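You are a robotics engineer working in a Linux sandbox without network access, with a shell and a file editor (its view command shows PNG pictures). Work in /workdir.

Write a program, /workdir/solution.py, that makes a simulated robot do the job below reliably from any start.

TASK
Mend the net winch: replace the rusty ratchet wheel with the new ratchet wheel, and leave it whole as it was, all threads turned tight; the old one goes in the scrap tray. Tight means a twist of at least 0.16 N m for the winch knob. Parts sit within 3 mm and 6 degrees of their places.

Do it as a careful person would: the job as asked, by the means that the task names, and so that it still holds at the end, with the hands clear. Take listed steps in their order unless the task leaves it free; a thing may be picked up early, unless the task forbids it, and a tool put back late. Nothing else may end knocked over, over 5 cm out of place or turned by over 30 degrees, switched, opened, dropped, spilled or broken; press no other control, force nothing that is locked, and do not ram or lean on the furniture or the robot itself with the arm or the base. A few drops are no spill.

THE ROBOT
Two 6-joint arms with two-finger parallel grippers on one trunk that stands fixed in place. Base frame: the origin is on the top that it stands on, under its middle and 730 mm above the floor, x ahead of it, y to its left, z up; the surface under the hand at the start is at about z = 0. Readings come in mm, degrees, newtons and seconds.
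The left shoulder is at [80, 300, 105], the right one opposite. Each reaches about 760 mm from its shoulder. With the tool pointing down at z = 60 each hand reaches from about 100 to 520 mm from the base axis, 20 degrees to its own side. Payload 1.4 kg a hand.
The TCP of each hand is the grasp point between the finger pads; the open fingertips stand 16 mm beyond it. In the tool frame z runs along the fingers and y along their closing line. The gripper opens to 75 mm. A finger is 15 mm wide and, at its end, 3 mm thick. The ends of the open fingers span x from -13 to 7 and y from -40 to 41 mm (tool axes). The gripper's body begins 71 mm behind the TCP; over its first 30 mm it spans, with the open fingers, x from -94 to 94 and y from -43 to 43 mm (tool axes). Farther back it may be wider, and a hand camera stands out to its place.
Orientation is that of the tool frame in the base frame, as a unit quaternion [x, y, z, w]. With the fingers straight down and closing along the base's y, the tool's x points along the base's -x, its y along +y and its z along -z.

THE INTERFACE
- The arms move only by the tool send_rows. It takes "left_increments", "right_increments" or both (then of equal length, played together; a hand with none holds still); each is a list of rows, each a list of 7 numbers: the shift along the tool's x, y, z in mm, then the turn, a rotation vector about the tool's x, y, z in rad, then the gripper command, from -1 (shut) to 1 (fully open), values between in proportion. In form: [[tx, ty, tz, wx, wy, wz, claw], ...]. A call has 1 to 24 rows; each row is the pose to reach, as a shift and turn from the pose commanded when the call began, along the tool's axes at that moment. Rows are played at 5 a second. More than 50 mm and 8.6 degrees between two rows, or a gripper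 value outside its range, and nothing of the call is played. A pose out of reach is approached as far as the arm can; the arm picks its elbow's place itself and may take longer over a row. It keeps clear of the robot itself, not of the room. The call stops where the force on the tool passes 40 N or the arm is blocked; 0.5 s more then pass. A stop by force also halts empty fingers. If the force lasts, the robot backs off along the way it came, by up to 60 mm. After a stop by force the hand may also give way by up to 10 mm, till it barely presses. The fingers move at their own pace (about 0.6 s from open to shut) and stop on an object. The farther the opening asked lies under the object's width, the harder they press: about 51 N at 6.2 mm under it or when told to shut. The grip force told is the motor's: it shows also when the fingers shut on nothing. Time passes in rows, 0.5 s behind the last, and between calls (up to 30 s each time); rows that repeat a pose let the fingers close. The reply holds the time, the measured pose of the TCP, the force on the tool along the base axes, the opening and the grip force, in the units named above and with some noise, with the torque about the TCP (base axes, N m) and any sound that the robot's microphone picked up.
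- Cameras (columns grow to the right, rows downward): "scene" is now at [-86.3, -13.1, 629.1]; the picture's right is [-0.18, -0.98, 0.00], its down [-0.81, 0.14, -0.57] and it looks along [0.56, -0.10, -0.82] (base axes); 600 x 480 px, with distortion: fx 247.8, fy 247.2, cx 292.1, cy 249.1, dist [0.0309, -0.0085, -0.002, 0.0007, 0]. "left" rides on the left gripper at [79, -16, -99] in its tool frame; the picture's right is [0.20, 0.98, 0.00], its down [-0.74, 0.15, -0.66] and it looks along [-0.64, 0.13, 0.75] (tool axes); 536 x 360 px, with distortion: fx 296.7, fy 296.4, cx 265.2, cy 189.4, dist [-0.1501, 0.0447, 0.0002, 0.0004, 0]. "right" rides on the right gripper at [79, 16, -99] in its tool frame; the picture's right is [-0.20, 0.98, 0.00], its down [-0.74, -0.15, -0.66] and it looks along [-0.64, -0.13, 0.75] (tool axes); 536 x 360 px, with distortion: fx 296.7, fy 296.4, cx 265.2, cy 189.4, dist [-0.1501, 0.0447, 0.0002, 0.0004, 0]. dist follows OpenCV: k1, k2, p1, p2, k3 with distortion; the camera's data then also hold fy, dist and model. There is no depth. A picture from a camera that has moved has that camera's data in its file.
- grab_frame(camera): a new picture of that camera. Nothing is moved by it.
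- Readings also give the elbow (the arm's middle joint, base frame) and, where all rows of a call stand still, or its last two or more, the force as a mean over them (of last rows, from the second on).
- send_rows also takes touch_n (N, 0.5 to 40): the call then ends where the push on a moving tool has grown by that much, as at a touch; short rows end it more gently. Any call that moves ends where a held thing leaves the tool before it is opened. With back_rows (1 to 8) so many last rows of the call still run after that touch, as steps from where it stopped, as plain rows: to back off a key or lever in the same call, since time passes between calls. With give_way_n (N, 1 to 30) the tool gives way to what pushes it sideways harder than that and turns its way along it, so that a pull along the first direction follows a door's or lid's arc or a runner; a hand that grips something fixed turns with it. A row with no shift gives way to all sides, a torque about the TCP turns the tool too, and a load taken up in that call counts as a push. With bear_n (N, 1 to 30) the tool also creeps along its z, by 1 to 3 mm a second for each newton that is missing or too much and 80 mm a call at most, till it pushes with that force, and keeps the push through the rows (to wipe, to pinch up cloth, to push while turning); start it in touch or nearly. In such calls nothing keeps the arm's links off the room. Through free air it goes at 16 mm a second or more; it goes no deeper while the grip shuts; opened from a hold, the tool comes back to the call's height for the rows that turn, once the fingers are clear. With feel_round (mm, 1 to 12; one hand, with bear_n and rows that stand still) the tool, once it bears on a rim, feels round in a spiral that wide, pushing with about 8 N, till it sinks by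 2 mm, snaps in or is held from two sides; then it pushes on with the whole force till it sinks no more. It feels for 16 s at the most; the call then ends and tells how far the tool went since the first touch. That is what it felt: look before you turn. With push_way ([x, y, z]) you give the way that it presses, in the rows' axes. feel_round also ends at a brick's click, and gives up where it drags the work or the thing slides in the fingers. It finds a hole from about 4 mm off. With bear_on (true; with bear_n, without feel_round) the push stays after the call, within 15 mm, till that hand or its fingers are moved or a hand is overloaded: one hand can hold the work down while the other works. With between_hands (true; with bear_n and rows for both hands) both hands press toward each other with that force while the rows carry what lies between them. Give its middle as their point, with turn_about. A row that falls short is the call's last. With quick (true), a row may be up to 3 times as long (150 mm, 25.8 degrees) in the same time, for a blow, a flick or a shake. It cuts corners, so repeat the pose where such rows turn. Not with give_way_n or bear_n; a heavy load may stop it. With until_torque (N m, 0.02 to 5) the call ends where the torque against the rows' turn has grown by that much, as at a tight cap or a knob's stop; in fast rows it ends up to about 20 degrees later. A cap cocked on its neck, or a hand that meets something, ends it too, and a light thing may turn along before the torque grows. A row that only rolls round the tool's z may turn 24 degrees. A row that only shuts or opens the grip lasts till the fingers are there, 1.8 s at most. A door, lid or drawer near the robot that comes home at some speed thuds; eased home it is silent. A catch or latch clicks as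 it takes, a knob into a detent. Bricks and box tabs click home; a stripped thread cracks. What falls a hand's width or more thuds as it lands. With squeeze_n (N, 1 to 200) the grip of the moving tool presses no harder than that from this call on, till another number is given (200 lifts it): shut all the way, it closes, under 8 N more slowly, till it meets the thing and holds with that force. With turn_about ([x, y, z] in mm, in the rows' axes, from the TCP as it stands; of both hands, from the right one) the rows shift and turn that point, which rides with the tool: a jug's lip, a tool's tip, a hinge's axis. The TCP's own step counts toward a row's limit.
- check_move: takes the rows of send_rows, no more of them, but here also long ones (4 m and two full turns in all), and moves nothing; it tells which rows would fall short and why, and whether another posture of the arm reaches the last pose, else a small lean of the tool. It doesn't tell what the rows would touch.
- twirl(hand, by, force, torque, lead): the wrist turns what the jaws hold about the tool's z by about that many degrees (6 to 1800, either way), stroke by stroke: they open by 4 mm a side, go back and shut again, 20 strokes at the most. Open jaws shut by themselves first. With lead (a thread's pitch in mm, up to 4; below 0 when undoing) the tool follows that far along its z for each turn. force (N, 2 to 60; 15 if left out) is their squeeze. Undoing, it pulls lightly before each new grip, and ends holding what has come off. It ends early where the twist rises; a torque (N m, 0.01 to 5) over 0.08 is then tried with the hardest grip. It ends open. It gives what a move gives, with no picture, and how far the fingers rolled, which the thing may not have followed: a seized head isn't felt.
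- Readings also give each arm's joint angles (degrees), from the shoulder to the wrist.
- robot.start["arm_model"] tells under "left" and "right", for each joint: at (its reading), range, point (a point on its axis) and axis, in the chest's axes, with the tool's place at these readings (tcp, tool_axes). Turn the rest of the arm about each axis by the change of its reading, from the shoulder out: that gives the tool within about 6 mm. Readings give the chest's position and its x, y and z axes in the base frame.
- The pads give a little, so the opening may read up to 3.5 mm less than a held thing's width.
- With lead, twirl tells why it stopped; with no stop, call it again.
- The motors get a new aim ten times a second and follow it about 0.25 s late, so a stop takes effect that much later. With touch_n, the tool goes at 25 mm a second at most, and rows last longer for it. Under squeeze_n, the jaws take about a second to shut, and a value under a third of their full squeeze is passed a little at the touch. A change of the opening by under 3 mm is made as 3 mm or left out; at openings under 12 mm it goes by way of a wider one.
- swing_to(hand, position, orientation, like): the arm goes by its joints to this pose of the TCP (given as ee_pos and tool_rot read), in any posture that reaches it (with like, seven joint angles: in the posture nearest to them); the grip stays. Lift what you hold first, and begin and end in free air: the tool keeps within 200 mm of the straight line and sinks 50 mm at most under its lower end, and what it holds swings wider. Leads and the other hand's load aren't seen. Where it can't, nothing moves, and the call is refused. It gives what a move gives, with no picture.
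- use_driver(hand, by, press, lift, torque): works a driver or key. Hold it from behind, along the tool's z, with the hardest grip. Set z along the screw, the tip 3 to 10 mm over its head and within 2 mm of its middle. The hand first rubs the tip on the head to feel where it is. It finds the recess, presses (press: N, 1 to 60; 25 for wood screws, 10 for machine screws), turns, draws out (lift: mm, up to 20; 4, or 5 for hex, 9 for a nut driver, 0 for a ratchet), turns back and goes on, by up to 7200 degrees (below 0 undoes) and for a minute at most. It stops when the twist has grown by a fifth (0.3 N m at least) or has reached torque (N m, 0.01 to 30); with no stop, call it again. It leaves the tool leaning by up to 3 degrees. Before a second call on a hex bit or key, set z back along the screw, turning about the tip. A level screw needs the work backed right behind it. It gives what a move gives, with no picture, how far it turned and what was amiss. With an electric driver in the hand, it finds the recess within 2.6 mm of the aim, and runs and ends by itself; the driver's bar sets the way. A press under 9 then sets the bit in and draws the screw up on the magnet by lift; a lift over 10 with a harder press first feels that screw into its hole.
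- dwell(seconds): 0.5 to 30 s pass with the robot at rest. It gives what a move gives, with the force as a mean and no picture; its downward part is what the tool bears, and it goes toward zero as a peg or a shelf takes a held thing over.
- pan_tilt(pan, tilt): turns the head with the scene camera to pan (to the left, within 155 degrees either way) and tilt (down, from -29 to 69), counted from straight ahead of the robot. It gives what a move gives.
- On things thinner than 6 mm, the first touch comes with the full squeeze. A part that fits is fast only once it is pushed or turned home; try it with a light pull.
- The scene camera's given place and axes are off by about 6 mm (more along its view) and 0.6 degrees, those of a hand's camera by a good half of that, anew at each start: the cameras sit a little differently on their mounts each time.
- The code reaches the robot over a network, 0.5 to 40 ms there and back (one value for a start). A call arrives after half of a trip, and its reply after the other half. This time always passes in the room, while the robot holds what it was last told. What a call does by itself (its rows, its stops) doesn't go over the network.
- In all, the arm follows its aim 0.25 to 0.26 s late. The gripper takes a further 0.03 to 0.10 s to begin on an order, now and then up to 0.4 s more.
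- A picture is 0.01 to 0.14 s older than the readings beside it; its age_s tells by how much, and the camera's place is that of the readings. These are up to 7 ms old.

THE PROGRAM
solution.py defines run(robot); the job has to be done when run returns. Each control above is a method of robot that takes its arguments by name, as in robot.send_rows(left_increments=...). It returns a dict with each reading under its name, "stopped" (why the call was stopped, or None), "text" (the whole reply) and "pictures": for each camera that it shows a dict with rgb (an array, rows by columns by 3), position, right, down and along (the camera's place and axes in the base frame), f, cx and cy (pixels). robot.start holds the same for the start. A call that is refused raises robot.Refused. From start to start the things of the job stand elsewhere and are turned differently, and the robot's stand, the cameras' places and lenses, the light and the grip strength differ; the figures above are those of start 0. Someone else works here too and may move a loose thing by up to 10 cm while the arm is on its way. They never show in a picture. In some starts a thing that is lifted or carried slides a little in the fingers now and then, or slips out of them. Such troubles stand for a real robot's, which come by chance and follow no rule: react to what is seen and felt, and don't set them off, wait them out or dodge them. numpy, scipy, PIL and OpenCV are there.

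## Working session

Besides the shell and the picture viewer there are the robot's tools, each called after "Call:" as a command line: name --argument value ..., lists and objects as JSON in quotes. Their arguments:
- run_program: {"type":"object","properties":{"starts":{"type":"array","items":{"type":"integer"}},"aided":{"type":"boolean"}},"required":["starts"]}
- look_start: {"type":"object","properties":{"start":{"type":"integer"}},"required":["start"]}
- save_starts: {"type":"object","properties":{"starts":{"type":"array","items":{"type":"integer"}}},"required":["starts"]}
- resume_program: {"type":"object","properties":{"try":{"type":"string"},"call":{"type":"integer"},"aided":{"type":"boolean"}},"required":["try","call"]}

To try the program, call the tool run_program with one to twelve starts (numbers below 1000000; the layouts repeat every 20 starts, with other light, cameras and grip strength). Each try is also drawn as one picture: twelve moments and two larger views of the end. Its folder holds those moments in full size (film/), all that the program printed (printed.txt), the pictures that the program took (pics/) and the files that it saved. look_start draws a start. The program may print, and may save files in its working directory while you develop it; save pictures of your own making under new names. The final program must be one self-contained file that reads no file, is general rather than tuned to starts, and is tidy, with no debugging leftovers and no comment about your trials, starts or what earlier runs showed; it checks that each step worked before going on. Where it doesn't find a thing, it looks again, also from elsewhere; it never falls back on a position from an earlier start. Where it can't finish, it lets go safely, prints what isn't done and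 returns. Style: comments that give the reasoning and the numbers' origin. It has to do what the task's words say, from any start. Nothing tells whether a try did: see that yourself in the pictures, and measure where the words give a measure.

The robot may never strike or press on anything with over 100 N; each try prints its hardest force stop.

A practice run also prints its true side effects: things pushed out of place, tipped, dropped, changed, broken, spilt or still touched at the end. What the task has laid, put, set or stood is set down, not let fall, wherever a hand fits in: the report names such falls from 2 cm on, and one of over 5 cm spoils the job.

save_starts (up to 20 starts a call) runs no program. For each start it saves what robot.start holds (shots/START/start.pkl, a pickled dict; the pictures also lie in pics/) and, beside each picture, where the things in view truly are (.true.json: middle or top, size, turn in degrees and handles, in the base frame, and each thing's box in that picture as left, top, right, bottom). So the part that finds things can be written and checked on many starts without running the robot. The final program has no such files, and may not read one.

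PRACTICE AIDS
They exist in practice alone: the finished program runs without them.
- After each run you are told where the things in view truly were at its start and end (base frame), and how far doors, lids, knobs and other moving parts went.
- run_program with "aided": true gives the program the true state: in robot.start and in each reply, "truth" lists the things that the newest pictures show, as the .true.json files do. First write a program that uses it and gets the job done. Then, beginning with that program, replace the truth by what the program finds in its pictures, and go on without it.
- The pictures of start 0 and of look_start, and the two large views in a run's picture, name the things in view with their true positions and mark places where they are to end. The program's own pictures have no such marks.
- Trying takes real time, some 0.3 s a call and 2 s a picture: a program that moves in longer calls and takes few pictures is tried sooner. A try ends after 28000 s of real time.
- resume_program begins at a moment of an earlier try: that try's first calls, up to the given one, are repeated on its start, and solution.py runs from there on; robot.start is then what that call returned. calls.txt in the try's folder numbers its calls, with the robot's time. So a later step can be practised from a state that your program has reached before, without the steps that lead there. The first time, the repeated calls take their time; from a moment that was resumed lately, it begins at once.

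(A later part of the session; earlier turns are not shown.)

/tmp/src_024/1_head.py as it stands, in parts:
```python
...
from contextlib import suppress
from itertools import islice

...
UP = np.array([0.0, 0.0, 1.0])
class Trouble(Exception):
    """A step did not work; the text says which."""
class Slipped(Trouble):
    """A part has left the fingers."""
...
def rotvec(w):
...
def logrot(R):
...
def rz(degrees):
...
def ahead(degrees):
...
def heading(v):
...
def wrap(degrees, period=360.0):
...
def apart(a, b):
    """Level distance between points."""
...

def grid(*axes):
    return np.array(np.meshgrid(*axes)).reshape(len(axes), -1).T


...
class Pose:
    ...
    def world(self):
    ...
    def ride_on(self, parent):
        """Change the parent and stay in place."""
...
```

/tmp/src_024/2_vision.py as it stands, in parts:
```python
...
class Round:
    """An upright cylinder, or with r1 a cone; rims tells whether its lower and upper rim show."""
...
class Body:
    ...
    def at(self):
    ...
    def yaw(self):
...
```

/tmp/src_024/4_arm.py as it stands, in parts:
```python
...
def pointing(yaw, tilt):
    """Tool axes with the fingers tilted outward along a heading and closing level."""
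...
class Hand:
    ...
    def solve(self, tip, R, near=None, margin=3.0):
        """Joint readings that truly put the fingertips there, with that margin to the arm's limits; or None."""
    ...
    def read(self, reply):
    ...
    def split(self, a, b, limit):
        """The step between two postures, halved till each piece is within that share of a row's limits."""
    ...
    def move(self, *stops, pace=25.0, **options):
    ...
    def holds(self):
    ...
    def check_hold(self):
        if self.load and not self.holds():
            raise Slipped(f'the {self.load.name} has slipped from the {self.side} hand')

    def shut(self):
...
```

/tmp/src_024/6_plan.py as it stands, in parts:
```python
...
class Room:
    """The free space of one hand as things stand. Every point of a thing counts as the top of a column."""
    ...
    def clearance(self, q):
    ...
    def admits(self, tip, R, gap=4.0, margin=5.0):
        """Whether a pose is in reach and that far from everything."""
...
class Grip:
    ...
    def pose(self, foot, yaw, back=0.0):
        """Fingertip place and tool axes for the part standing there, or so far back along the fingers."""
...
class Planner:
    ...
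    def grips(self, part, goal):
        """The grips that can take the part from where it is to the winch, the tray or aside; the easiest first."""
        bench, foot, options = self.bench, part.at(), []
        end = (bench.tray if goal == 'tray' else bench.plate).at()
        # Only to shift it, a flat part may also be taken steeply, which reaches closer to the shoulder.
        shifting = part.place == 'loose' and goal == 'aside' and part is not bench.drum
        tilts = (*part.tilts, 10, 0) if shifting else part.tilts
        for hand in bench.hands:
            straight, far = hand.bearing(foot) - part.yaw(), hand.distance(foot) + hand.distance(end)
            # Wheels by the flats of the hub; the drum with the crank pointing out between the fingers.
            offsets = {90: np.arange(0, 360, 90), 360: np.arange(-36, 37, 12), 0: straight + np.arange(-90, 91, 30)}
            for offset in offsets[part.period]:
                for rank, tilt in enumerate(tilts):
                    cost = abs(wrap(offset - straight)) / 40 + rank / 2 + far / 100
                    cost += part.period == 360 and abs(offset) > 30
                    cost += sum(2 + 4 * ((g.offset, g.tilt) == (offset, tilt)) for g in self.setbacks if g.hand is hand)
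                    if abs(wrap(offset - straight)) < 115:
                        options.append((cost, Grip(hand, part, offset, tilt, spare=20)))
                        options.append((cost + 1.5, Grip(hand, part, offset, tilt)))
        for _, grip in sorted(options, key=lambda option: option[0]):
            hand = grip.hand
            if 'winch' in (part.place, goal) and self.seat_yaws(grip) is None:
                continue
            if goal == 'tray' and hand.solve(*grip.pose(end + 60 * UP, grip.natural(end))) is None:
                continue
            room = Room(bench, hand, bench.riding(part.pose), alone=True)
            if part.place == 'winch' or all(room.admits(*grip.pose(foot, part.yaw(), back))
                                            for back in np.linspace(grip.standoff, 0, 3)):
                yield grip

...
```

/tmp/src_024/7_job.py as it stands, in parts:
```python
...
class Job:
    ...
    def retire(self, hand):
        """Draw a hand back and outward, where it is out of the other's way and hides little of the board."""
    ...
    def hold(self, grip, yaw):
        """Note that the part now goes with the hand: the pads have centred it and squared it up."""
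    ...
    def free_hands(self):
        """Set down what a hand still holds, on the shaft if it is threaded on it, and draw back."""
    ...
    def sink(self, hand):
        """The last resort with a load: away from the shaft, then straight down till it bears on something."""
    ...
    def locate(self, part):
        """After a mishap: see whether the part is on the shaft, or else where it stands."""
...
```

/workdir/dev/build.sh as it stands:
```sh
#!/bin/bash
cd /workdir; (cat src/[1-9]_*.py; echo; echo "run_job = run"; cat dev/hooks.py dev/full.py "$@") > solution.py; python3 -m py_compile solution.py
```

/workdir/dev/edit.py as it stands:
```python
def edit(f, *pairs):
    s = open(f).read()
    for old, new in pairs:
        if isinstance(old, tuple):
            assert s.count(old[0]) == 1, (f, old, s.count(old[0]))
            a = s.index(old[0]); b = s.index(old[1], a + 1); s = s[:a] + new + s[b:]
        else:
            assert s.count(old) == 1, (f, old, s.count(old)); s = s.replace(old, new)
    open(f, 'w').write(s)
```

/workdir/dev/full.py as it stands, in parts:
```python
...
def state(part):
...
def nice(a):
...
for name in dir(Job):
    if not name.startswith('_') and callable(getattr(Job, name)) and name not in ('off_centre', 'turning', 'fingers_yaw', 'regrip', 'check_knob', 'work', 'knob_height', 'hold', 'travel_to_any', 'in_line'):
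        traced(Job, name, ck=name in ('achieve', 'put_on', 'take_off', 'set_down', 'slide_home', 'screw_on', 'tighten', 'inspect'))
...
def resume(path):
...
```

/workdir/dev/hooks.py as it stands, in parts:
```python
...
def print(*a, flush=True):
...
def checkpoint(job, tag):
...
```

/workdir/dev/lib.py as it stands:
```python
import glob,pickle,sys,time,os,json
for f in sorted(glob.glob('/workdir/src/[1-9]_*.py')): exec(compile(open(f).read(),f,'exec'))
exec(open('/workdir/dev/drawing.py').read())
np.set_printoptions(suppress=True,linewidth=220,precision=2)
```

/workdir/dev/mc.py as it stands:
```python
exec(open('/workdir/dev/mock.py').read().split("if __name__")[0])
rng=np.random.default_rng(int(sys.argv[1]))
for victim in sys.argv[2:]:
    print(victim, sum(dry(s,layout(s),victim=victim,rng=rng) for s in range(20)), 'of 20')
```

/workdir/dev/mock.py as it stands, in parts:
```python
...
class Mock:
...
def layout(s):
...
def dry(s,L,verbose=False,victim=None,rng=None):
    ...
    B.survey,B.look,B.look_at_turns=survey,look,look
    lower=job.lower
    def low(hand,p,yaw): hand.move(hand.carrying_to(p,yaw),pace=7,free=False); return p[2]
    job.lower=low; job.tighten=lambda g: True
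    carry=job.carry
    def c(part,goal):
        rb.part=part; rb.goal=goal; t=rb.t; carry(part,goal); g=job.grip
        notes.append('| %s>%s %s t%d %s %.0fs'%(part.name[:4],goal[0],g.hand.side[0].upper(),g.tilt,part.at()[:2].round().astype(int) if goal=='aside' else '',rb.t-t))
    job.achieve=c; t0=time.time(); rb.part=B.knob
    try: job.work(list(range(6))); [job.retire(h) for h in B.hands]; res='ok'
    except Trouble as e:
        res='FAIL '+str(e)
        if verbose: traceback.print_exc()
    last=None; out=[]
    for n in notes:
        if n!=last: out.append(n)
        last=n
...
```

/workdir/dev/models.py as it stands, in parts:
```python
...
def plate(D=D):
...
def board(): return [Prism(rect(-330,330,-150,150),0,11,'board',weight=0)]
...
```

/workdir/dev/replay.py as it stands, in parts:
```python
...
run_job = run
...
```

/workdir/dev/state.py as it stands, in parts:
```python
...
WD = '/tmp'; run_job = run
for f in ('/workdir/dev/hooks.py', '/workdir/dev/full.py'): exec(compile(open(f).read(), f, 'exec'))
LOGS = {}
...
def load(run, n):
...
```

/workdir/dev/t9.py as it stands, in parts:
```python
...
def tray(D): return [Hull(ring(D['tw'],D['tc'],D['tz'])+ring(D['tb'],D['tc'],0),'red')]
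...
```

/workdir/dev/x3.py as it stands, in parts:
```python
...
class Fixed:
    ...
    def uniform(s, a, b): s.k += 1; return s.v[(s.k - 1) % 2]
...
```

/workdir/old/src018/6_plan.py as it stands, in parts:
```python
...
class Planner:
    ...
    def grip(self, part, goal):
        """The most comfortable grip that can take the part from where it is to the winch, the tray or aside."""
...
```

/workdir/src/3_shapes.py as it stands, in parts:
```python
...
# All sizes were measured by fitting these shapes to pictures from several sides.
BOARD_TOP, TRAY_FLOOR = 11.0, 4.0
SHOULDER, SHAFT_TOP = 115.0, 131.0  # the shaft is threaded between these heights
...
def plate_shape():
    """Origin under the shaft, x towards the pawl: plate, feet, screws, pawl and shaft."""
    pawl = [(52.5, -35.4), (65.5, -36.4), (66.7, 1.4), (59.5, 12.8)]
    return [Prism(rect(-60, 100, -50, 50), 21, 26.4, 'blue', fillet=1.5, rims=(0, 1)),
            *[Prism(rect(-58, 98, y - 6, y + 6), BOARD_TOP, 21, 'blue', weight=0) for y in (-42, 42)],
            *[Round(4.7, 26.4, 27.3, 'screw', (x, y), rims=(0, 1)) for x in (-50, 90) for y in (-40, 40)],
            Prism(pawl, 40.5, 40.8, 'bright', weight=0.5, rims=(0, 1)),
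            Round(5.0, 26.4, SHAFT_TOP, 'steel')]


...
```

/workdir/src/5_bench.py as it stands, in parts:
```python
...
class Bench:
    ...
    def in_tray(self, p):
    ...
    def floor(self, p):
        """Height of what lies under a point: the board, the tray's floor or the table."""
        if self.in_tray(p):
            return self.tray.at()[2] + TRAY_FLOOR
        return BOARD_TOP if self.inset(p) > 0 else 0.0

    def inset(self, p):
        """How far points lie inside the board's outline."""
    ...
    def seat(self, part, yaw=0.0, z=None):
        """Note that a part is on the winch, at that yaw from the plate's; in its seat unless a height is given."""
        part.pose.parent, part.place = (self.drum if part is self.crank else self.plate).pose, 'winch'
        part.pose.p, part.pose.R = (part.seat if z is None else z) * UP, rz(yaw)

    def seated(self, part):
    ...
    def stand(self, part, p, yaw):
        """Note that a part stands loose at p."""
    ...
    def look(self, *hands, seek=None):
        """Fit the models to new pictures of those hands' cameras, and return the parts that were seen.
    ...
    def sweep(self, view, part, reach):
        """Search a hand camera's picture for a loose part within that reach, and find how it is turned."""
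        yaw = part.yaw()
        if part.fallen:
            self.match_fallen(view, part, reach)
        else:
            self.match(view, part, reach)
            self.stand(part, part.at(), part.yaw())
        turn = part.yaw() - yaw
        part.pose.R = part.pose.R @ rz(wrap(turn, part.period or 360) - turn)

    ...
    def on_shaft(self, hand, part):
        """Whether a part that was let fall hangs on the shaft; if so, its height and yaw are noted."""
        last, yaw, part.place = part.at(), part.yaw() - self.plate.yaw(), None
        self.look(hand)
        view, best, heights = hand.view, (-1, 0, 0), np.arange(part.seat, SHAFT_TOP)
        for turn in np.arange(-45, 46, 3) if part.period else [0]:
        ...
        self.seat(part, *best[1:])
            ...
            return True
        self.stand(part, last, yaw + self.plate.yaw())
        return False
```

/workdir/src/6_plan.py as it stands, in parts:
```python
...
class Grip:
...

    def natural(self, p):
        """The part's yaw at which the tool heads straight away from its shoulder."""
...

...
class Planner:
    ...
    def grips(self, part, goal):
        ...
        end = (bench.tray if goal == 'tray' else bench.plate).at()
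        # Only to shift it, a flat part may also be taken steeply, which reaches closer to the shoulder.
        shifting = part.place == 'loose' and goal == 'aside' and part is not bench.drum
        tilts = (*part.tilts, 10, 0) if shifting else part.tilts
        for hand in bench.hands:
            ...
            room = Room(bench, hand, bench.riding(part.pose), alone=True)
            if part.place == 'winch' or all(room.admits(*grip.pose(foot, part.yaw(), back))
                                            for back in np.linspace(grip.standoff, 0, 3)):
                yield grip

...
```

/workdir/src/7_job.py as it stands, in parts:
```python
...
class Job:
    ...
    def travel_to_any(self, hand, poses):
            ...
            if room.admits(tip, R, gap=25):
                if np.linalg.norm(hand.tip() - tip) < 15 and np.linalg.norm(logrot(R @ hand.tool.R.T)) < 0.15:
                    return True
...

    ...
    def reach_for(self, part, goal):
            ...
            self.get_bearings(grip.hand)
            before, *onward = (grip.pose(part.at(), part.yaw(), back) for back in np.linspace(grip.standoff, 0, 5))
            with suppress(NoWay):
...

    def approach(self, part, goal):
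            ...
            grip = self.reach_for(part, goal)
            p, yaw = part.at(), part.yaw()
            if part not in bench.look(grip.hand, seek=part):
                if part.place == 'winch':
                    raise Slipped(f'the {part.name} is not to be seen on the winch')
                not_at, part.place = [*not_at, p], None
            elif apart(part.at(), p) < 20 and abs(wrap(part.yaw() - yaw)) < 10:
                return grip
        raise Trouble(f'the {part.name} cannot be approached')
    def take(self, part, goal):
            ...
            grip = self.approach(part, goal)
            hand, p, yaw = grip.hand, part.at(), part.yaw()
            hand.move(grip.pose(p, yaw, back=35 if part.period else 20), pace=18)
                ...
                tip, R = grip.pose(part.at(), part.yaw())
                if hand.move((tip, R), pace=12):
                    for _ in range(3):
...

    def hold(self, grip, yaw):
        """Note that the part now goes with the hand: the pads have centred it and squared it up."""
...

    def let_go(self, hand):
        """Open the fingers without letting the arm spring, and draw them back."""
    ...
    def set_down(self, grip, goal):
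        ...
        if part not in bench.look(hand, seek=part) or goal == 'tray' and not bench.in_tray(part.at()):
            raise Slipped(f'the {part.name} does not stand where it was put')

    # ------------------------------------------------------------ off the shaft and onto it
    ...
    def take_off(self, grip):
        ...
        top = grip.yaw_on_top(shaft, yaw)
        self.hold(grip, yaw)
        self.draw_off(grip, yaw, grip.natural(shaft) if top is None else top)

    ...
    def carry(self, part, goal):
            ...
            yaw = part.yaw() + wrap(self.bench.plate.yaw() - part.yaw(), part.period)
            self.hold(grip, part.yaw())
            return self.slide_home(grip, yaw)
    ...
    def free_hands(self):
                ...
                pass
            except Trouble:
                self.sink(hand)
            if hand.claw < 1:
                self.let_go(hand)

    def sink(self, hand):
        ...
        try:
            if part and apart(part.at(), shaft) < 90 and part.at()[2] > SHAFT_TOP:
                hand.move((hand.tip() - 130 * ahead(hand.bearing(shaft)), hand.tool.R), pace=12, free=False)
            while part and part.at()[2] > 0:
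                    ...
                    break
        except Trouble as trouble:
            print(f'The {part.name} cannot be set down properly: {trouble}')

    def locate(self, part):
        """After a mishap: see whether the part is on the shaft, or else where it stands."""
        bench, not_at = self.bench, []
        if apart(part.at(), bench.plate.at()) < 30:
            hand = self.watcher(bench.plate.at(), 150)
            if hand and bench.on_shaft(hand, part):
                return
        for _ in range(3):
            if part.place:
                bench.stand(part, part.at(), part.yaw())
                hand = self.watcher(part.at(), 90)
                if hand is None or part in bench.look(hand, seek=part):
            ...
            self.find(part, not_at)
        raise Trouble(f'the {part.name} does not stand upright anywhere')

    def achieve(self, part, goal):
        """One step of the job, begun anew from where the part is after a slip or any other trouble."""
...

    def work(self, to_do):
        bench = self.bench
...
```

```bash
cd /workdir && cat > /tmp/e.py <<'EOF'
exec(open('dev/edit.py').read())
edit('src/1_head.py',
('''def grid(*axes):''', '''def close(a, b, mm):
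    """Whether two poses (place, axes) differ by less than that, and by less than 10 degrees."""
    return np.linalg.norm(a[0] - b[0]) < mm and np.linalg.norm(logrot(a[1] @ b[1].T)) < np.radians(10)


def grid(*axes):'''))
edit('src/3_shapes.py',
("BOARD_TOP, TRAY_FLOOR = 11.0, 4.0", "BOARD_TOP, PLATE_TOP, TRAY_FLOOR = 11.0, 26.4, 4.0"),
("21, 26.4, 'blue'", "21, PLATE_TOP, 'blue'"),
("Round(4.7, 26.4, 27.3,", "Round(4.7, PLATE_TOP, 27.3,"),
("Round(5.0, 26.4, SHAFT_TOP", "Round(5.0, PLATE_TOP, SHAFT_TOP"))
edit('src/4_arm.py',
("""        if self.load and not self.holds():
""", """        if self.load and not self.holds():
            self.load.fallen = True
"""))
edit('src/5_bench.py',
('''        """Height of what lies under a point: the board, the tray's floor or the table."""
''', '''        """Height of what lies under a point: the tray's floor, the plate, the board or the table."""
'''),
("""        return BOARD_TOP if self.inset(p) > 0 else 0.0
""", """        if self.plate.place and np.all(np.abs((p - self.plate.at()) @ self.plate.pose.R - [20, 0, 0])[:2] < [80, 50]):
            return PLATE_TOP
        return BOARD_TOP if self.inset(p) > 0 else 0.0
"""),
("""        part.pose.p, part.pose.R = (part.seat if z is None else z) * UP, rz(yaw)
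""", """        part.pose.p, part.pose.R, part.fallen = (part.seat if z is None else z) * UP, rz(yaw), False
"""),
("""        self.stand(part, last, yaw + self.plate.yaw())
        return False""", """        self.stand(part, last, yaw + self.plate.yaw())
        part.fallen = True
        return False"""))
edit('src/6_plan.py',
('''    def natural(self, p):''', '''    def on_part(self, back=0.0):
        """The same for the part just as it stands or leans."""
        (p, axes), (tip, R) = self.part.pose.world(), self.pose(0 * UP, 0, back)
        return p + axes @ tip, axes @ R

    def natural(self, p):'''),
("""        # Only to shift it, a flat part may also be taken steeply, which reaches closer to the shoulder.
        shifting = part.place == 'loose' and goal == 'aside' and part is not bench.drum
""", """        # Away from the shaft, a flat part may also be taken steeply, which reaches closer to the shoulder.
        shifting = 'winch' not in (part.place, goal) and part is not bench.drum
"""),
("""            if part.place == 'winch' or all(room.admits(*grip.pose(foot, part.yaw(), back))
                                            for back in np.linspace(grip.standoff, 0, 3)):
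""", """            backs = np.linspace(grip.standoff, 0, 3)
            if part.place == 'winch' or all(room.admits(*grip.on_part(back)) for back in backs):
"""))
edit('src/7_job.py',
("np.linalg.norm(hand.tip() - tip) < 15 and np.linalg.norm(logrot(R @ hand.tool.R.T)) < 0.15:", "close((hand.tip(), hand.tool.R), (tip, R), 15):"),
("(grip.pose(part.at(), part.yaw(), back) for back in np.linspace(grip.standoff, 0, 5))", "map(grip.on_part, np.linspace(grip.standoff, 0, 5))"),
("""            p, yaw = part.at(), part.yaw()
            if part not in bench.look(grip.hand, seek=part):""", """            before = part.pose.world()
            if part not in bench.look(grip.hand, seek=part):"""),
("""                not_at, part.place = [*not_at, p], None
            elif apart(part.at(), p) < 20 and abs(wrap(part.yaw() - yaw)) < 10:
""", """                not_at, part.place = [*not_at, before[0]], None
            elif close(part.pose.world(), before, 20):
"""),
(("            hand, p, yaw = grip.hand, part.at(), part.yaw()", "                if hand.move((tip, R), pace=12):"),
"""            hand, before = grip.hand, part.pose.world()
            hand.move(grip.on_part(back=35 if part.period else 20), pace=18)
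            if part in self.bench.look(hand, seek=part) and close(part.pose.world(), before, 8):
                tip, R = grip.on_part()
"""),
(("    def hold(self, grip, yaw):", "    def let_go"), '''    def hold(self, grip):
        """Note that the part now goes with the hand: the pads have centred it and squared it up."""
        hand, part = grip.hand, grip.part
        part.pose.ride_on(hand.tool)
        part.pose.p[1], part.pose.R = 0, pointing(grip.offset, grip.tilt).T
        part.place, part.fallen, hand.load = 'hand', False, part

'''),
("""        self.hold(grip, yaw)
        self.draw_off""", """        self.hold(grip)
        self.draw_off"""),
("""            yaw = part.yaw()
            self.hold(grip, yaw)
""", """            yaw = part.yaw()
            self.hold(grip)
"""),
("self.hold(grip, part.yaw())", "self.hold(grip)"),
("""            raise Slipped(f'the {part.name} does not stand where it was put')
""", """            part.fallen = True
            raise Slipped(f'the {part.name} does not stand where it was put')
"""),
("""        try:
            if part and apart(part.at(), shaft) < 90""", """        try:
            if part and apart(part.at(), shaft) < 90"""),
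("""            except Trouble:
                self.sink(hand)
""", """            except Trouble:
                part.fallen = True
                self.sink(hand)
"""),
("""raise Trouble(f'the {part.name} does not stand upright anywhere')""", """raise Trouble(f'the {part.name} does not lie the right way up anywhere')"""),
(("            except Trouble as trouble:\n                if not attempts_left:", "    def work"), '''            except Trouble as trouble:
                if isinstance(trouble, NoWay) and self.lies_at(part, goal):
                    return None
                if not attempts_left:
                    raise
                print(f'Trying again: {trouble}')
                if self.grip and not isinstance(trouble, Slipped):
                    self.planner.setbacks.append(self.grip)
            self.free_hands()
            self.locate(part)
            if self.lies_at(part, goal) and not part.fallen:  # what fell there is still set down properly
                return None

'''),
('''    def achieve(self''', '''    def lies_at(self, part, goal):
        return part.place == 'loose' and (goal == 'aside' or goal == 'tray' and self.bench.in_tray(part.at()))

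    def achieve(self'''))
edit('dev/full.py', ("'in_line')", "'in_line', 'lies_at')"))
EOF
python /tmp/e.py && cat > dev/t_lean2.py <<'EOF'
exec(open('/workdir/dev/state.py').read())
say = lambda *a: builtins.print(*a)
snap = lambda *a: None
for run, n in (('024_start61', 90), ('024_start77', 77)):
    bench, hands, seek = load(run, n); seek.fallen = True
    builtins.print(run, n); bench.look(*hands, seek=seek)
    P = Planner(bench)
    for g in P.grips(seek, 'tray'):
        room = Room(bench, g.hand, [seek], alone=True)
        builtins.print(nice(g), g.spare, [round(room.clearance(g.hand.solve(*g.on_part(b))), 1) for b in (65, 30, 0)])
EOF
python dev/t_lean2.py
```

```text
024_start61 90
LOOK l d(0.0 -0.0 0.3) r(0.0 -0.1 -0.0) rusty:0.55 cpu 8.2
        rusty (267.0 36.0 26.6)/-64.1/25.0 T-est (2.0 -4.6 -0.0)/0/24
Grip(left rusty wheel off 0 tilt 27) 20 [np.float64(66.7), np.float64(35.5), np.float64(16.3)]
Grip(left rusty wheel off 0 tilt 33) 20 [np.float64(62.9), np.float64(34.2), np.float64(16.8)]
Grip(left rusty wheel off 0 tilt 38) 20 [np.float64(59.5), np.float64(32.9), np.float64(17.2)]
Grip(left rusty wheel off 0 tilt 27) 6.0 [np.float64(66.7), np.float64(35.5), np.float64(16.3)]
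Grip(left rusty wheel off 0 tilt 33) 6.0 [np.float64(62.9), np.float64(34.2), np.float64(16.8)]
Grip(left rusty wheel off 0 tilt 38) 6.0 [np.float64(59.5), np.float64(32.9), np.float64(17.2)]
Grip(right rusty wheel off 90 tilt 38) 20 [np.float64(14.4), np.float64(7.8), np.float64(6.6)]
Grip(right rusty wheel off 90 tilt 38) 6.0 [np.float64(14.4), np.float64(7.8), np.float64(6.6)]
024_start77 77
LOOK l d(-0.1 -1.7 0.9) r(-0.5 -0.3 -0.2) winch:0.52 rusty:0.48 cpu 7.6
        winch (341.9 70.9 -0.0)/-91.0/0.0 T-est (-15.5 4.1 -0.0)/-1/0
        rusty (271.0 136.6 22.4)/-97.3/15.3 T-est (-14.4 3.6 -1.4)/-1/15
Grip(left rusty wheel off 0 tilt 27) 20 [np.float64(40.5), np.float64(21.7), np.float64(14.5)]
Grip(left rusty wheel off 0 tilt 33) 20 [np.float64(36.5), np.float64(19.1), np.float64(11.6)]
Grip(left rusty wheel off 0 tilt 27) 6.0 [np.float64(40.5), np.float64(21.7), np.float64(14.5)]
Grip(left rusty wheel off 0 tilt 10) 20 [np.float64(50.6), np.float64(28.8), np.float64(13.2)]
Grip(left rusty wheel off 0 tilt 33) 6.0 [np.float64(36.5), np.float64(19.1), np.float64(11.6)]
Grip(left rusty wheel off 0 tilt 0) 20 [np.float64(51.5), np.float64(32.2), np.float64(12.2)]
Grip(left rusty wheel off 0 tilt 10) 6.0 [np.float64(50.6), np.float64(28.8), np.float64(13.2)]
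Grip(left rusty wheel off 0 tilt 0) 6.0 [np.float64(51.5), np.float64(32.2), np.float64(12.2)]
Grip(right rusty wheel off 180 tilt 33) 20 [np.float64(40.7), np.float64(20.9), np.float64(10.4)]
Grip(right rusty wheel off 180 tilt 38) 20 [np.float64(37.1), np.float64(16.1), np.float64(5.3)]
Grip(right rusty wheel off 180 tilt 33) 6.0 [np.float64(40.7), np.float64(20.9), np.float64(10.4)]
Grip(right rusty wheel off 180 tilt 38) 6.0 [np.float64(37.1), np.float64(16.1), np.float64(5.3)]
```

```bash
cd /workdir && cat > /tmp/ckf.py <<'EOF'
_fh = Job.free_hands
def fh(self):
    checkpoint((self, ()), '%03d_free' % SPY.n); os._exit(0)
Job.free_hands = fh
snap = lambda *a, **k: None
def main(robot): run_job(robot)
EOF
for s in 61 77; do (SRC=/tmp/src_024 WD=/tmp/rp$s python dev/replay.py runs/024_start$s /tmp/ckf.py 2>&1 | tail -1; cp /tmp/rp$s/ck_*_free.pkl runs/024_start$s/) & done; wait
sed -n 84,88p runs/024_start61/calls.txt | cut -c1-150; sed -n 71,75p runs/024_start77/calls.txt | cut -c1-150
cat > dev/r_lean.py <<'EOF'
def main(robot):
    job, _ = resume(CK)
    job.free_hands(); job.locate(job.bench.old); job.achieve(job.bench.old, 'tray')
    for h in job.bench.hands: job.retire(h)
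EOF
echo "CK='/workdir/runs/024_start61/ck_086_free.pkl'" > /tmp/ck.py; dev/build.sh dev/r_lean.py /tmp/ck.py
```

```text
CHECKPOINT 073_free call 73
CHECKPOINT 086_free call 86
84 152.4 s check_move
85 155.0 s send_rows
86 155.8 s swing_to
87 157.3 s send_rows
88 158.6 s send_rows
71 141.2 s check_move
72 143.6 s send_rows
73 144.3 s swing_to
74 146.0 s send_rows
75 147.4 s send_rows
```

Call:
resume_program --try "024_start61" --call 86 --aided true

```text
start 61: the program ran to its end; ended at 201 s after 26 calls; force stops 0; side effects: none; picture: runs/025_start61/film.png
truly, at the start (base frame, mm): winch plate middle [281.0, -135.0, 71.0], turned -104.0 degrees; new ratchet wheel middle [261.0, -350.0, 21.0], turned -108.0 degrees; strap drum middle [285.0, -116.0, 77.0], turned -104.0 degrees; winch crank middle [277.0, -150.0, 117.0], turned -104.0 degrees; winch knob middle [285.0, -116.0, 122.0], turned -104.0 degrees; rusty ratchet wheel middle [285.0, -116.0, 45.0], turned -104.0 degrees; winch scrap top [238.0, 120.0, 15.0], turned -90.0 degrees; blue lead middle [333.0, 370.0, 3.0]; yellow lead middle [333.0, 430.0, 3.0]; winch repair board middle [288.0, -125.0, 5.0], turned -90.0 degrees; red lead middle [333.0, 490.0, 3.0]; winch leaflet middle [567.0, -115.0, 133.0], turned -91.0 degrees; scrap tray middle [238.0, 120.0, 25.0], turned -90.0 degrees; blue plug middle [163.0, 354.0, 7.0], turned 90.0 degrees; yellow plug middle [163.0, 446.0, 7.0], turned 90.0 degrees; red plug middle [163.0, 474.0, 7.0], turned 90.0 degrees
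truly, at the end (base frame, mm): winch plate middle [281.0, -135.0, 71.0], turned -104.0 degrees; new ratchet wheel middle [261.0, -350.0, 21.0], turned -108.0 degrees; strap drum middle [391.0, 132.0, 47.0], turned -51.0 degrees; winch crank middle [414.0, 105.0, 87.0], turned -51.0 degrees; winch knob middle [410.0, -266.0, 18.0], turned 128.0 degrees; rusty ratchet wheel middle [240.0, 122.0, 25.0], turned -45.0 degrees; winch scrap top [238.0, 120.0, 15.0], turned -90.0 degrees; blue lead middle [333.0, 370.0, 3.0]; yellow lead middle [333.0, 430.0, 3.0]; blue plug middle [163.0, 386.0, 7.0], turned 90.0 degrees; yellow plug middle [163.0, 414.0, 7.0], turned 90.0 degrees; red lead middle [333.0, 490.0, 3.0]; blue plug middle [163.0, 354.0, 7.0], turned 90.0 degrees; yellow plug middle [163.0, 446.0, 7.0], turned 90.0 degrees; scrap tray middle [238.0, 120.0, 25.0], turned -90.0 degrees; winch repair board middle [288.0, -125.0, 5.0], turned -90.0 degrees
real time 71 s, cpu 21 s, calls 112
```

```bash
cd /workdir; cut -c1-200 runs/025_start61/trace.txt | grep -v "retire\|CHECK" | head -70; echo "CK='/workdir/runs/024_start77/ck_073_free.pkl'" > /tmp/ck.py; dev/build.sh dev/r_lean.py /tmp/ck.py
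```

```text
[ 86   0s]  free_hands
[ 86   0s]   let_go left
[ 87 158s]    . release l tip (245.6 96.2 93.3) aim-q (-0.1 0.5 -0.7 0.1 -0.4 -0.1) F (-2 2 -2) T (0.00 -0.04 0.04) o 74.9 
[ 88 159s]    . move l tip (227.3 117.4 146.5) aim-q (-0.1 -0.6 -1.2 1.2 -0.5 -0.3) F (-1 -0 -3) T (-0.02 -0.06 0.05) o 74.9 
[ 88 159s]  locate rusty wheel
[ 88 159s]   watcher (243.1 99.2 15.0) 90
[ 88 159s]    watch left (243.1 99.2 15.0) 90
[ 88 159s]     travel left (182.4 165.6 150.0) .
[ 90 160s]      . travel l tip (184.3 164.1 154.1) aim-q (0.8 -0.6 1.0 1.0 0.9 1.2) F (2 0 3) T (-0.09 0.00 -0.07) o 74.9 
[ 91 160s]   LOOK l d(-0.2 -0.0 0.1) r(0.0 -0.0 0.1) rusty:0.56 cpu 5.2
[ 91 160s]           rusty (266.6 35.9 26.8)/-64.4/25.0 T-est (2.4 -4.5 -0.2)/0/24
[ 91 160s]  achieve rusty wheel tray
[ 91 160s]   carry rusty wheel tray
[ 91 160s]    take rusty wheel tray
[ 91 160s]     approach rusty wheel tray
[ 91 160s]      reach_for rusty wheel tray
[ 91 160s]       get_bearings left
[ 91 160s]       travel left (256.2 28.2 100.8) . [[(259.1 28.2 84.8),.],[(262.0 28.2 68.8),.],[(264.9 28.2 52.9),.]]
[ 93 167s]        . travel l tip (254.5 27.8 94.6) aim-q (0.2 0.3 -1.2 1.1 0.9 -0.6) F (-2 4 -3) T (-0.07 0.04 0.03) o 74.9 
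[ 94 167s]      LOOK l d(-1.5 -1.5 -0.0) r(-0.4 0.1 0.3) winch:0.60 rusty:0.51 cpu 6.4
[ 94 167s]              winch (280.2 -115.2 0.0)/-103.7/0.0 T-est (5.5 -0.4 -0.0)/-0/0
[ 94 167s]              rusty (264.0 32.9 27.6)/-64.9/24.4 T-est (5.0 -1.6 -1.1)/1/24
[ 95 175s]     . move l tip (258.0 24.8 71.5) aim-q (-0.3 -1.0 0.7 -0.8 0.8 -0.7) F (2 -4 2) T (0.03 0.08 0.04) o 74.9 
[ 96 175s]     LOOK l d(-0.9 -0.6 -0.1) r(-0.1 0.0 -0.2) winch:0.63 rusty:0.48 cpu 7.8
[ 96 175s]             winch (280.7 -115.0 0.0)/-103.6/0.0 T-est (5.1 -0.6 -0.0)/-0/0
[ 96 175s]             rusty (264.2 33.3 27.7)/-64.9/24.3 T-est (4.8 -2.0 -1.1)/1/24
[ 97 184s]     . move l tip (264.8 24.4 39.0) aim-q (-0.4 0.7 1.1 -1.1 -0.5 -0.8) F (0 -0 3) T (0.03 0.02 0.09) o 74.9 
[ 98 185s]     . nudge l tip (266.3 24.3 37.4) aim-q (-0.4 0.9 0.9 -0.6 0.8 -0.4) F (0 -1 3) T (0.01 0.08 0.00) o 74.9 
[ 99 186s]     . nudge l tip (264.9 27.4 36.8) aim-q (-0.3 0.9 0.6 0.9 0.7 -0.4) F (-1 1 2) T (-0.10 0.04 0.00) o 74.9 
[100 187s]     . nudge l tip (264.6 26.4 38.0) aim-q (-0.4 0.9 -1.0 0.7 0.6 0.3) F (-2 5 -1) T (-0.06 0.02 -0.06) o 74.9 
[101 188s]     . shut l tip (264.6 26.7 38.0) aim-q (-0.3 0.8 -1.0 0.6 0.6 0.3) F (-2 4 -0) T (-0.01 -0.02 -0.04) o 21.7 
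[102 190s]    . move l tip (264.0 33.0 62.9) aim-q (-0.5 -1.7 0.6 -2.3 -1.1 -0.6) F (3 -4 -0) T (0.13 0.04 0.08) o 21.7 rusty (263.3 34.7 50.8)/-65.0/0.8 T-est (5.7 -0.5 -1.2)/-1/1
[102 190s]    set_down Grip(left rusty wheel off 0 tilt 27) tray
[102 190s]     put_in_tray Grip(left rusty wheel off 0 tilt 27)
[102 190s]      bring_over Grip(left rusty wheel off 0 tilt 27) [(234.2 120.8 15.0)] 45
[102 190s]       travel left (235.3 119.6 72.2) . onward=[[(235.3 119.6 27.2),.]]
[104 191s]        . travel l tip (233.8 121.6 72.5) aim-q (-0.3 -0.7 0.1 -0.2 0.6 0.8) F (1 -2 -1) T (-0.03 0.00 -0.07) o 21.7 rusty (232.7 122.7 60.3)/-45.6/0.1 T-est (5.3 -0.7 -1.7)/-0/1
[105 191s]      LOOK l d(-0.9 0.3 -0.0) r(0.1 0.1 -0.0) winch:0.48 rusty:0.47 scrap:0.74 cpu 0.2
[105 191s]              winch (280.8 -115.0 0.0)/-103.7/0.0 T-est (5.0 -0.5 -0.0)/-0/0
[105 191s]              rusty (231.6 123.1 60.1)/-46.3/0.2 T-est (6.4 -1.1 -1.5)/0/1
[105 191s]              scrap (232.0 121.7 11.0)/-0.5/0.0 T-est (6.0 -1.7 0.0)/0/0
[106 192s]      . move l tip (232.8 121.3 57.2) aim-q (0.3 -0.0 0.3 -2.2 0.7 0.7) F (1 0 -0) T (-0.01 0.11 -0.07) o 21.7 rusty (231.3 122.5 44.9)/-45.5/0.6 T-est (6.6 -0.5 -1.3)/1/0
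[107 194s]      . move l tip (233.7 120.7 28.1) aim-q (0.2 0.3 1.0 -3.0 0.6 -0.4) F (-0 2 5) T (0.07 0.26 0.04) o 21.7 rusty (232.3 121.9 15.8)/-46.0/0.2 T-est (6.7 0.1 -1.2)/1/0
[107 194s]     let_go left
[108 196s]      . release l tip (234.0 121.2 28.5) aim-q (0.1 -0.1 -0.0 -0.5 -0.0 -0.1) F (-0 1 -0) T (0.07 0.05 0.00) o 74.5 
[109 197s]      . move l tip (216.9 139.6 84.5) aim-q (-0.0 -0.4 -1.0 1.0 -0.4 -0.2) F (-2 -1 -2) T (-0.03 -0.09 0.06) o 74.5 
[110 197s]     LOOK l d(0.6 0.0 0.1) r(0.0 -0.1 0.2) winch:0.43 rusty:0.44 cpu 0.7
[110 197s]             winch (280.5 -115.1 0.0)/-103.5/0.0 T-est (5.2 -0.5 -0.0)/-0/0
[110 197s]             rusty (233.8 122.8 15.1)/-45.8/0.0 T-est (6.2 -0.8 -0.5)/1/0
[110 197s]   travel left (277.3 401.3 160.0) .
[112 201s]    . travel l tip (276.2 401.9 161.2) aim-q (-0.1 0.6 -0.8 0.5 0.4 0.6) F (-3 -0 -4) T (0.02 -0.08 -0.01) o 74.5 
real time 71 s, cpu 21 s, calls 112
```

Call:
resume_program --try "024_start77" --call 73 --aided true

```text
start 77: the program ran to its end; ended at 187 s after 24 calls; force stops 0; side effects: none; picture: runs/026_start77/film.png
truly, at the start (base frame, mm): winch plate middle [326.0, 55.0, 71.0], turned -92.0 degrees; new ratchet wheel middle [214.0, -151.0, 21.0], turned 86.0 degrees; strap drum middle [327.0, 75.0, 77.0], turned -92.0 degrees; winch crank middle [325.0, 40.0, 117.0], turned -92.0 degrees; winch knob middle [327.0, 75.0, 122.0], turned -92.0 degrees; rusty ratchet wheel middle [327.0, 75.0, 45.0], turned -92.0 degrees; winch scrap top [286.0, 235.0, 15.0], turned -93.0 degrees; scrap tray middle [286.0, 235.0, 25.0], turned -93.0 degrees; blue lead middle [383.0, 520.0, 3.0]; blue plug middle [213.0, 504.0, 7.0], turned 90.0 degrees; yellow lead middle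 [383.0, 580.0, 3.0]; winch repair board middle [325.0, -12.0, 5.0], turned -93.0 degrees; blue plug middle [213.0, 536.0, 7.0], turned 90.0 degrees; winch leaflet middle [629.0, -46.0, 133.0], turned -88.0 degrees; yellow plug middle [213.0, 564.0, 7.0], turned 90.0 degrees; red lead middle [383.0, 640.0, 3.0]
truly, at the end (base frame, mm): winch plate middle [326.0, 55.0, 71.0], turned -92.0 degrees; new ratchet wheel middle [214.0, -151.0, 21.0], turned 86.0 degrees; strap drum middle [440.0, 216.0, 47.0], turned -34.0 degrees; winch crank middle [468.0, 195.0, 87.0], turned -36.0 degrees; winch knob middle [454.0, 97.0, 18.0], turned 52.0 degrees; rusty ratchet wheel middle [287.0, 242.0, 25.0], turned -16.0 degrees; winch scrap top [287.0, 241.0, 15.0], turned -94.0 degrees; blue plug middle [213.0, 504.0, 7.0], turned 90.0 degrees; scrap tray middle [287.0, 241.0, 25.0], turned -94.0 degrees; blue lead middle [383.0, 520.0, 3.0]; yellow lead middle [383.0, 580.0, 3.0]; red lead middle [383.0, 640.0, 3.0]; winch repair board middle [325.0, -12.0, 5.0], turned -93.0 degrees
real time 65 s, cpu 19 s, calls 97
```

```bash
cd /workdir && cat > dev/mc_lean.py <<'EOF'
# how often the planner has a grip for a wheel that leans on the tray's rim or the plate's edge
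exec(open('/workdir/dev/mock.py').read().split("if __name__")[0])
rng = np.random.default_rng(1); tally = {}
for s in range(20):
    st = pickle.load(open(f'/workdir/shots/{s}/start.pkl', 'rb')); rb = Mock(st); job = rb.job = Job(rb); B = job.bench; L = layout(s)
    B.board.pose.p, B.board.pose.R = L['board'][0] * [1, 1, 0], rz(L['board'][1] + 90)
    for k in ('plate', 'tray', 'new'): B.stand(getattr(B, k), *L[k])
    to = heading(B.tray.at() - B.plate.at())
    for kind in ('rim', 'inside', 'plate', 'on plate', 'tray floor'):
        for _ in range(6):
            w = B.old; w.place = None
            if kind in ('rim', 'inside'):
                n = B.tray.yaw() + wrap(to + 180 - B.tray.yaw() + 45) // 90 * 90
                d = rng.uniform(8, 28); lean = np.degrees(np.arctan2(26, d + 36)); side = 1 if kind == 'rim' else -1
                p = B.tray.at() * [1, 1, 0] + (62 + side * d) * ahead(n) + rng.uniform(-20, 20) * ahead(n + 90); down = n if side > 0 else n + 180
                z = 11 if side > 0 else 15
            elif kind == 'plate':
                n = B.plate.yaw() + rng.choice([90, 180, 270]); d = rng.uniform(5, 30); lean = np.degrees(np.arctan2(15, d + 38))
                p = B.plate.at() + ((60 if wrap(n - B.plate.yaw()) == -180 else 50) + d) * ahead(n) + rng.uniform(-40, 40) * ahead(n + 90); down, z = n, 11
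            elif kind == 'on plate':
                n = B.plate.yaw() + rng.uniform(90, 270); p = B.plate.at() + 47 * ahead(n); lean, down, z = 0, 0, 26.4
            else:
                p = B.tray.at() * [1, 1, 0] + np.r_[rng.uniform(-18, 18, 2), 0]; lean, down, z = 0, 0, 15
            B.stand(w, p, rng.uniform(0, 90)); w.fallen = True
            w.pose.p[2] = z + 40 * np.sin(np.radians(lean)); w.pose.R = rotvec(np.radians(lean) * ahead(down + 90)) @ w.pose.R
            ok = next(job.planner.grips(w, 'tray'), None) or next(job.planner.grips(w, 'aside'), None)
            tally.setdefault(kind, []).append(ok is not None)
for k, v in tally.items(): print(k, sum(v), 'of', len(v))
EOF
(python dev/mc_lean.py > /tmp/mcl.txt 2>&1 & python dev/mock.py | grep -c " ok "; wait; cat /tmp/mcl.txt)
```

```text
20
rim 104 of 120
inside 120 of 120
plate 116 of 120
on plate 113 of 120
tray floor 95 of 120
```

```bash
cd /workdir && sed -e 's/^            ok = next.*$/            ok = next(job.planner.grips(w, "tray"), None) or next(job.planner.grips(w, "aside"), None)\n            if ok is None:\n                best = {}\n                for o in (75, 45):\n                    hb = hand_balls; globals()["hand_balls"] = lambda _, m: hb(o, m); cs = []\n                    for h in B.hands:\n                        room = Room(B, h, [w], alone=True)\n                        for off in range(0, 360, 90):\n                            for t in (0, 10, 27, 33, 38):\n                                qs = [h.solve(*Grip(h, w, off, t).on_part(b), margin=5) for b in (65, 32, 0)]\n                                if all(q is not None for q in qs): cs.append(min(room.clearance(q) for q in qs))\n                    globals()["hand_balls"] = hb; best[o] = round(float(max(cs, default=-99)), 1)\n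                print(s, kind, w.at().round(), round(lean), best)/' dev/mc_lean.py > /tmp/mcl2.py && python /tmp/mcl2.py
```

```text
0 rim [277.  35.  26.] 22 {75: 1.5, 45: 1.5}
0 rim [281.  37.  27.] 23 {75: -1.2, 45: 2.5}
0 rim [294.  54.  31.] 30 {75: 0.6, 45: 5.3}
0 tray floor [266. 130.  15.] 0 {75: 3.7, 45: 17.1}
0 tray floor [274. 134.  15.] 0 {75: 4.0, 45: 16.7}
0 tray floor [295. 108.  15.] 0 {75: 0.6, 45: 13.4}
1 tray floor [227. 138.  15.] 0 {75: 3.4, 45: 15.1}
3 rim [303. 128.  26.] 22 {75: 2.1, 45: 6.4}
3 plate [266. 120.  21.] 15 {75: -3.4, 45: 4.8}
3 tray floor [288. 210.  15.] 0 {75: 3.4, 45: 16.5}
3 tray floor [305. 205.  15.] 0 {75: 2.8, 45: 15.9}
4 tray floor [288. 268.  15.] 0 {75: 1.8, 45: 14.8}
6 tray floor [277. 209.  15.] 0 {75: 3.5, 45: 16.5}
6 tray floor [302. 216.  15.] 0 {75: 1.5, 45: 14.7}
7 tray floor [293. 231.  15.] 0 {75: 0.7, 45: 12.4}
8 on plate [424. -11.  26.] 0 {75: -11.3, 45: -10.8}
8 on plate [418.  12.  26.] 0 {75: -12.7, 45: -12.7}
8 tray floor [276. 187.  15.] 0 {75: 0.2, 45: 12.1}
8 tray floor [275. 187.  15.] 0 {75: 2.2, 45: 14.2}
8 tray floor [302. 185.  15.] 0 {75: -2.2, 45: 9.5}
9 rim [300.  31.  26.] 22 {75: 3.6, 45: 13.2}
9 rim [285.  46.  30.] 28 {75: -4.2, 45: 6.7}
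9 plate [288.  13.  21.] 14 {75: 0.7, 45: 11.0}
9 tray floor [278. 114.  15.] 0 {75: 3.9, 45: 17.5}
9 tray floor [303. 133.  15.] 0 {75: 3.0, 45: 15.2}
10 tray floor [288. 234.  15.] 0 {75: 3.5, 45: 16.1}
11 on plate [362.  40.  26.] 0 {75: 3.5, 45: 3.5}
11 tray floor [293. 240.  15.] 0 {75: 1.7, 45: 14.4}
12 rim [235.  79.  29.] 27 {75: -0.1, 45: 4.8}
12 rim [225.  76.  28.] 26 {75: 2.6, 45: 6.9}
12 rim [226.  72.  27.] 24 {75: 2.1, 45: -0.5}
12 tray floor [229. 170.  15.] 0 {75: 2.5, 45: 15.1}
13 plate [308. 157.  20.] 12 {75: 0.6, 45: 10.3}
13 tray floor [282. 246.  15.] 0 {75: 1.7, 45: 13.9}
13 tray floor [309. 271.  15.] 0 {75: 1.8, 45: 14.8}
14 tray floor [288.  44.  15.] 0 {75: 3.1, 45: 16.5}
15 tray floor [250. 145.  15.] 0 {75: 2.7, 45: 16.0}
15 tray floor [226. 147.  15.] 0 {75: 2.9, 45: 14.1}
16 rim [285.  80.  31.] 30 {75: -4.7, 45: 3.8}
16 rim [267.  72.  28.] 25 {75: 3.0, 45: -0.5}
16 rim [277.  68.  27.] 24 {75: 0.6, 45: 0.9}
16 rim [299.  67.  27.] 24 {75: 1.3, 45: 4.7}
16 rim [280.  65.  27.] 23 {75: 1.2, 45: 1.8}
16 plate [338.  75.  20.] 13 {75: 2.4, 45: -2.1}
16 tray floor [300. 141.  15.] 0 {75: 2.0, 45: 13.7}
17 rim [281. 157.  29.] 26 {75: 2.6, 45: 3.1}
17 rim [299. 151.  28.] 25 {75: 2.3, 45: 2.0}
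17 tray floor [302. 250.  15.] 0 {75: -0.9, 45: 10.2}
18 on plate [427.  16.  26.] 0 {75: -11.5, 45: -11.3}
19 on plate [421.   1.  26.] 0 {75: -13.0, 45: -13.0}
19 on plate [428. -27.  26.] 0 {75: -12.4, 45: -12.4}
19 on plate [423. -45.  26.] 0 {75: -11.1, 45: -11.1}
rim 104 of 120
inside 120 of 120
plate 116 of 120
on plate 113 of 120
tray floor 95 of 120
```

```bash
cd /workdir && cat > /tmp/e.py <<'EOF'
exec(open('dev/edit.py').read())
edit('src/1_head.py', ("from itertools import islice", "from itertools import islice, product"))
edit('src/6_plan.py',
("""        for _, grip in sorted(options, key=lambda option: option[0]):
            hand = grip.hand
""", """        # The balls round the fingers are 5 mm too wide: that slack is used up for a part that fell among others.
        for gap, (_, grip) in product((4, -2) if part.fallen else (4,), sorted(options, key=lambda option: option[0])):
            hand = grip.hand
"""),
("room.admits(*grip.on_part(back)) for back", "room.admits(*grip.on_part(back), gap) for back"))
EOF
python /tmp/e.py; (python dev/mc_lean.py > /tmp/mcl.txt 2>&1 & python dev/mc.py 5 new drum knob tray; wait; cat /tmp/mcl.txt); awk 'length > 120' src/*.py; dev/build.sh dev/go.py
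```

```text
new 20 of 20
2 drum ok 283s 117 calls 49 pics cpu 4 (-10.2, 72, 'left', 'drum', 'work>c>carry>move>follow>') 
     | knob>a L t12 [217  39] 91s | drum>a L t36 [437 199] 14s | rust>t L t27  17s eyes68 | new >w R t27  33s MOVED [469. 286.] yaw -39 eyes131 | drum>w L t36  34s eyes93 | knob>w L t12  92s
3 drum ok 285s 117 calls 49 pics cpu 4 (-11.3, 72, 'left', 'drum', 'work>c>carry>move>follow>') 
     | knob>a L t12 [458  68] 92s | drum>a L t36 [442 169] 14s | rust>t L t27  16s eyes58 | new >w R t27  34s MOVED [480. 261.] yaw -43 eyes125 | drum>w L t36  34s eyes97 | knob>w L t12  92s
4 drum ok 294s 136 calls 49 pics cpu 4 (-26.5, 82, 'left', 'drum', 'work>c>carry>move>follow>') 
     | knob>a L t12 [452 133] 99s | drum>a L t36 [411 212] 14s | rust>t L t27  15s eyes85 | new >w R t27  33s MOVED [462. 290.] yaw -14 eyes92 | drum>w L t36  33s eyes99 | knob>w L t12  97s
6 drum ok 288s 124 calls 52 pics cpu 4 (-10.9, 76, 'left', 'drum', 'work>c>carry>move>follow>') 
     | knob>a L t18 [218   1] 99s | drum>a L t36 [438 141] 14s | rust>t L t27  15s eyes84 | new >w R t27  31s MOVED [458. 198.] yaw -23 eyes85 | drum>w L t36  32s eyes91 | knob>w L t18  96s
7 drum ok 299s 136 calls 49 pics cpu 4 (-10.9, 82, 'left', 'drum', 'work>c>carry>move>follow>') 
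     | knob>a L t12 [418  50] 99s | drum>a L t36 [426 170] 14s | rust>t L t27  17s eyes126 | new >w R t27  34s MOVED [463. 219.] yaw -44 eyes117 | drum>w L t36  34s eyes107 | knob>w L t12  97s
drum 20 of 20
7 knob FAIL the right hand has no free way to [279.  50. 154.] 212s 100 calls 37 pics cpu 4 (9.0, 35, 'left', 'knob', 'carry>set_do>low>move>follow>') 
     | knob>a L t12 [418  50] 99s | drum>a L t36 [426 170] 14s | rust>t L t27  17s eyes126 | new >w R t27  34s eyes117 | drum>w L t36  33s MOVED [363.  85.] yaw -69
knob 19 of 20
tray 20 of 20
rim 118 of 120
inside 120 of 120
plate 119 of 120
on plate 114 of 120
tray floor 119 of 120
```

```bash
cd /workdir && python - <<'EOF'
exec(open('dev/edit.py').read())
edit('dev/mock.py', ("    job.achieve=c; t0", "    job.carry=c; B.on_shaft=lambda hand,part: part.place=='winch'; t0"))
EOF
(python dev/mc.py 5 new drum knob > /tmp/a.txt 2>&1 & python dev/mc.py 6 knob tray new drum > /tmp/b.txt 2>&1; wait; cat /tmp/a.txt /tmp/b.txt | grep -v "^ \|drum ok" | cut -c1-220)
```

```text
new 20 of 20
drum 20 of 20
Trying again: the right hand has no free way to [279.  50. 154.]
knob 20 of 20
knob 20 of 20
tray 20 of 20
new 20 of 20
drum 20 of 20
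```

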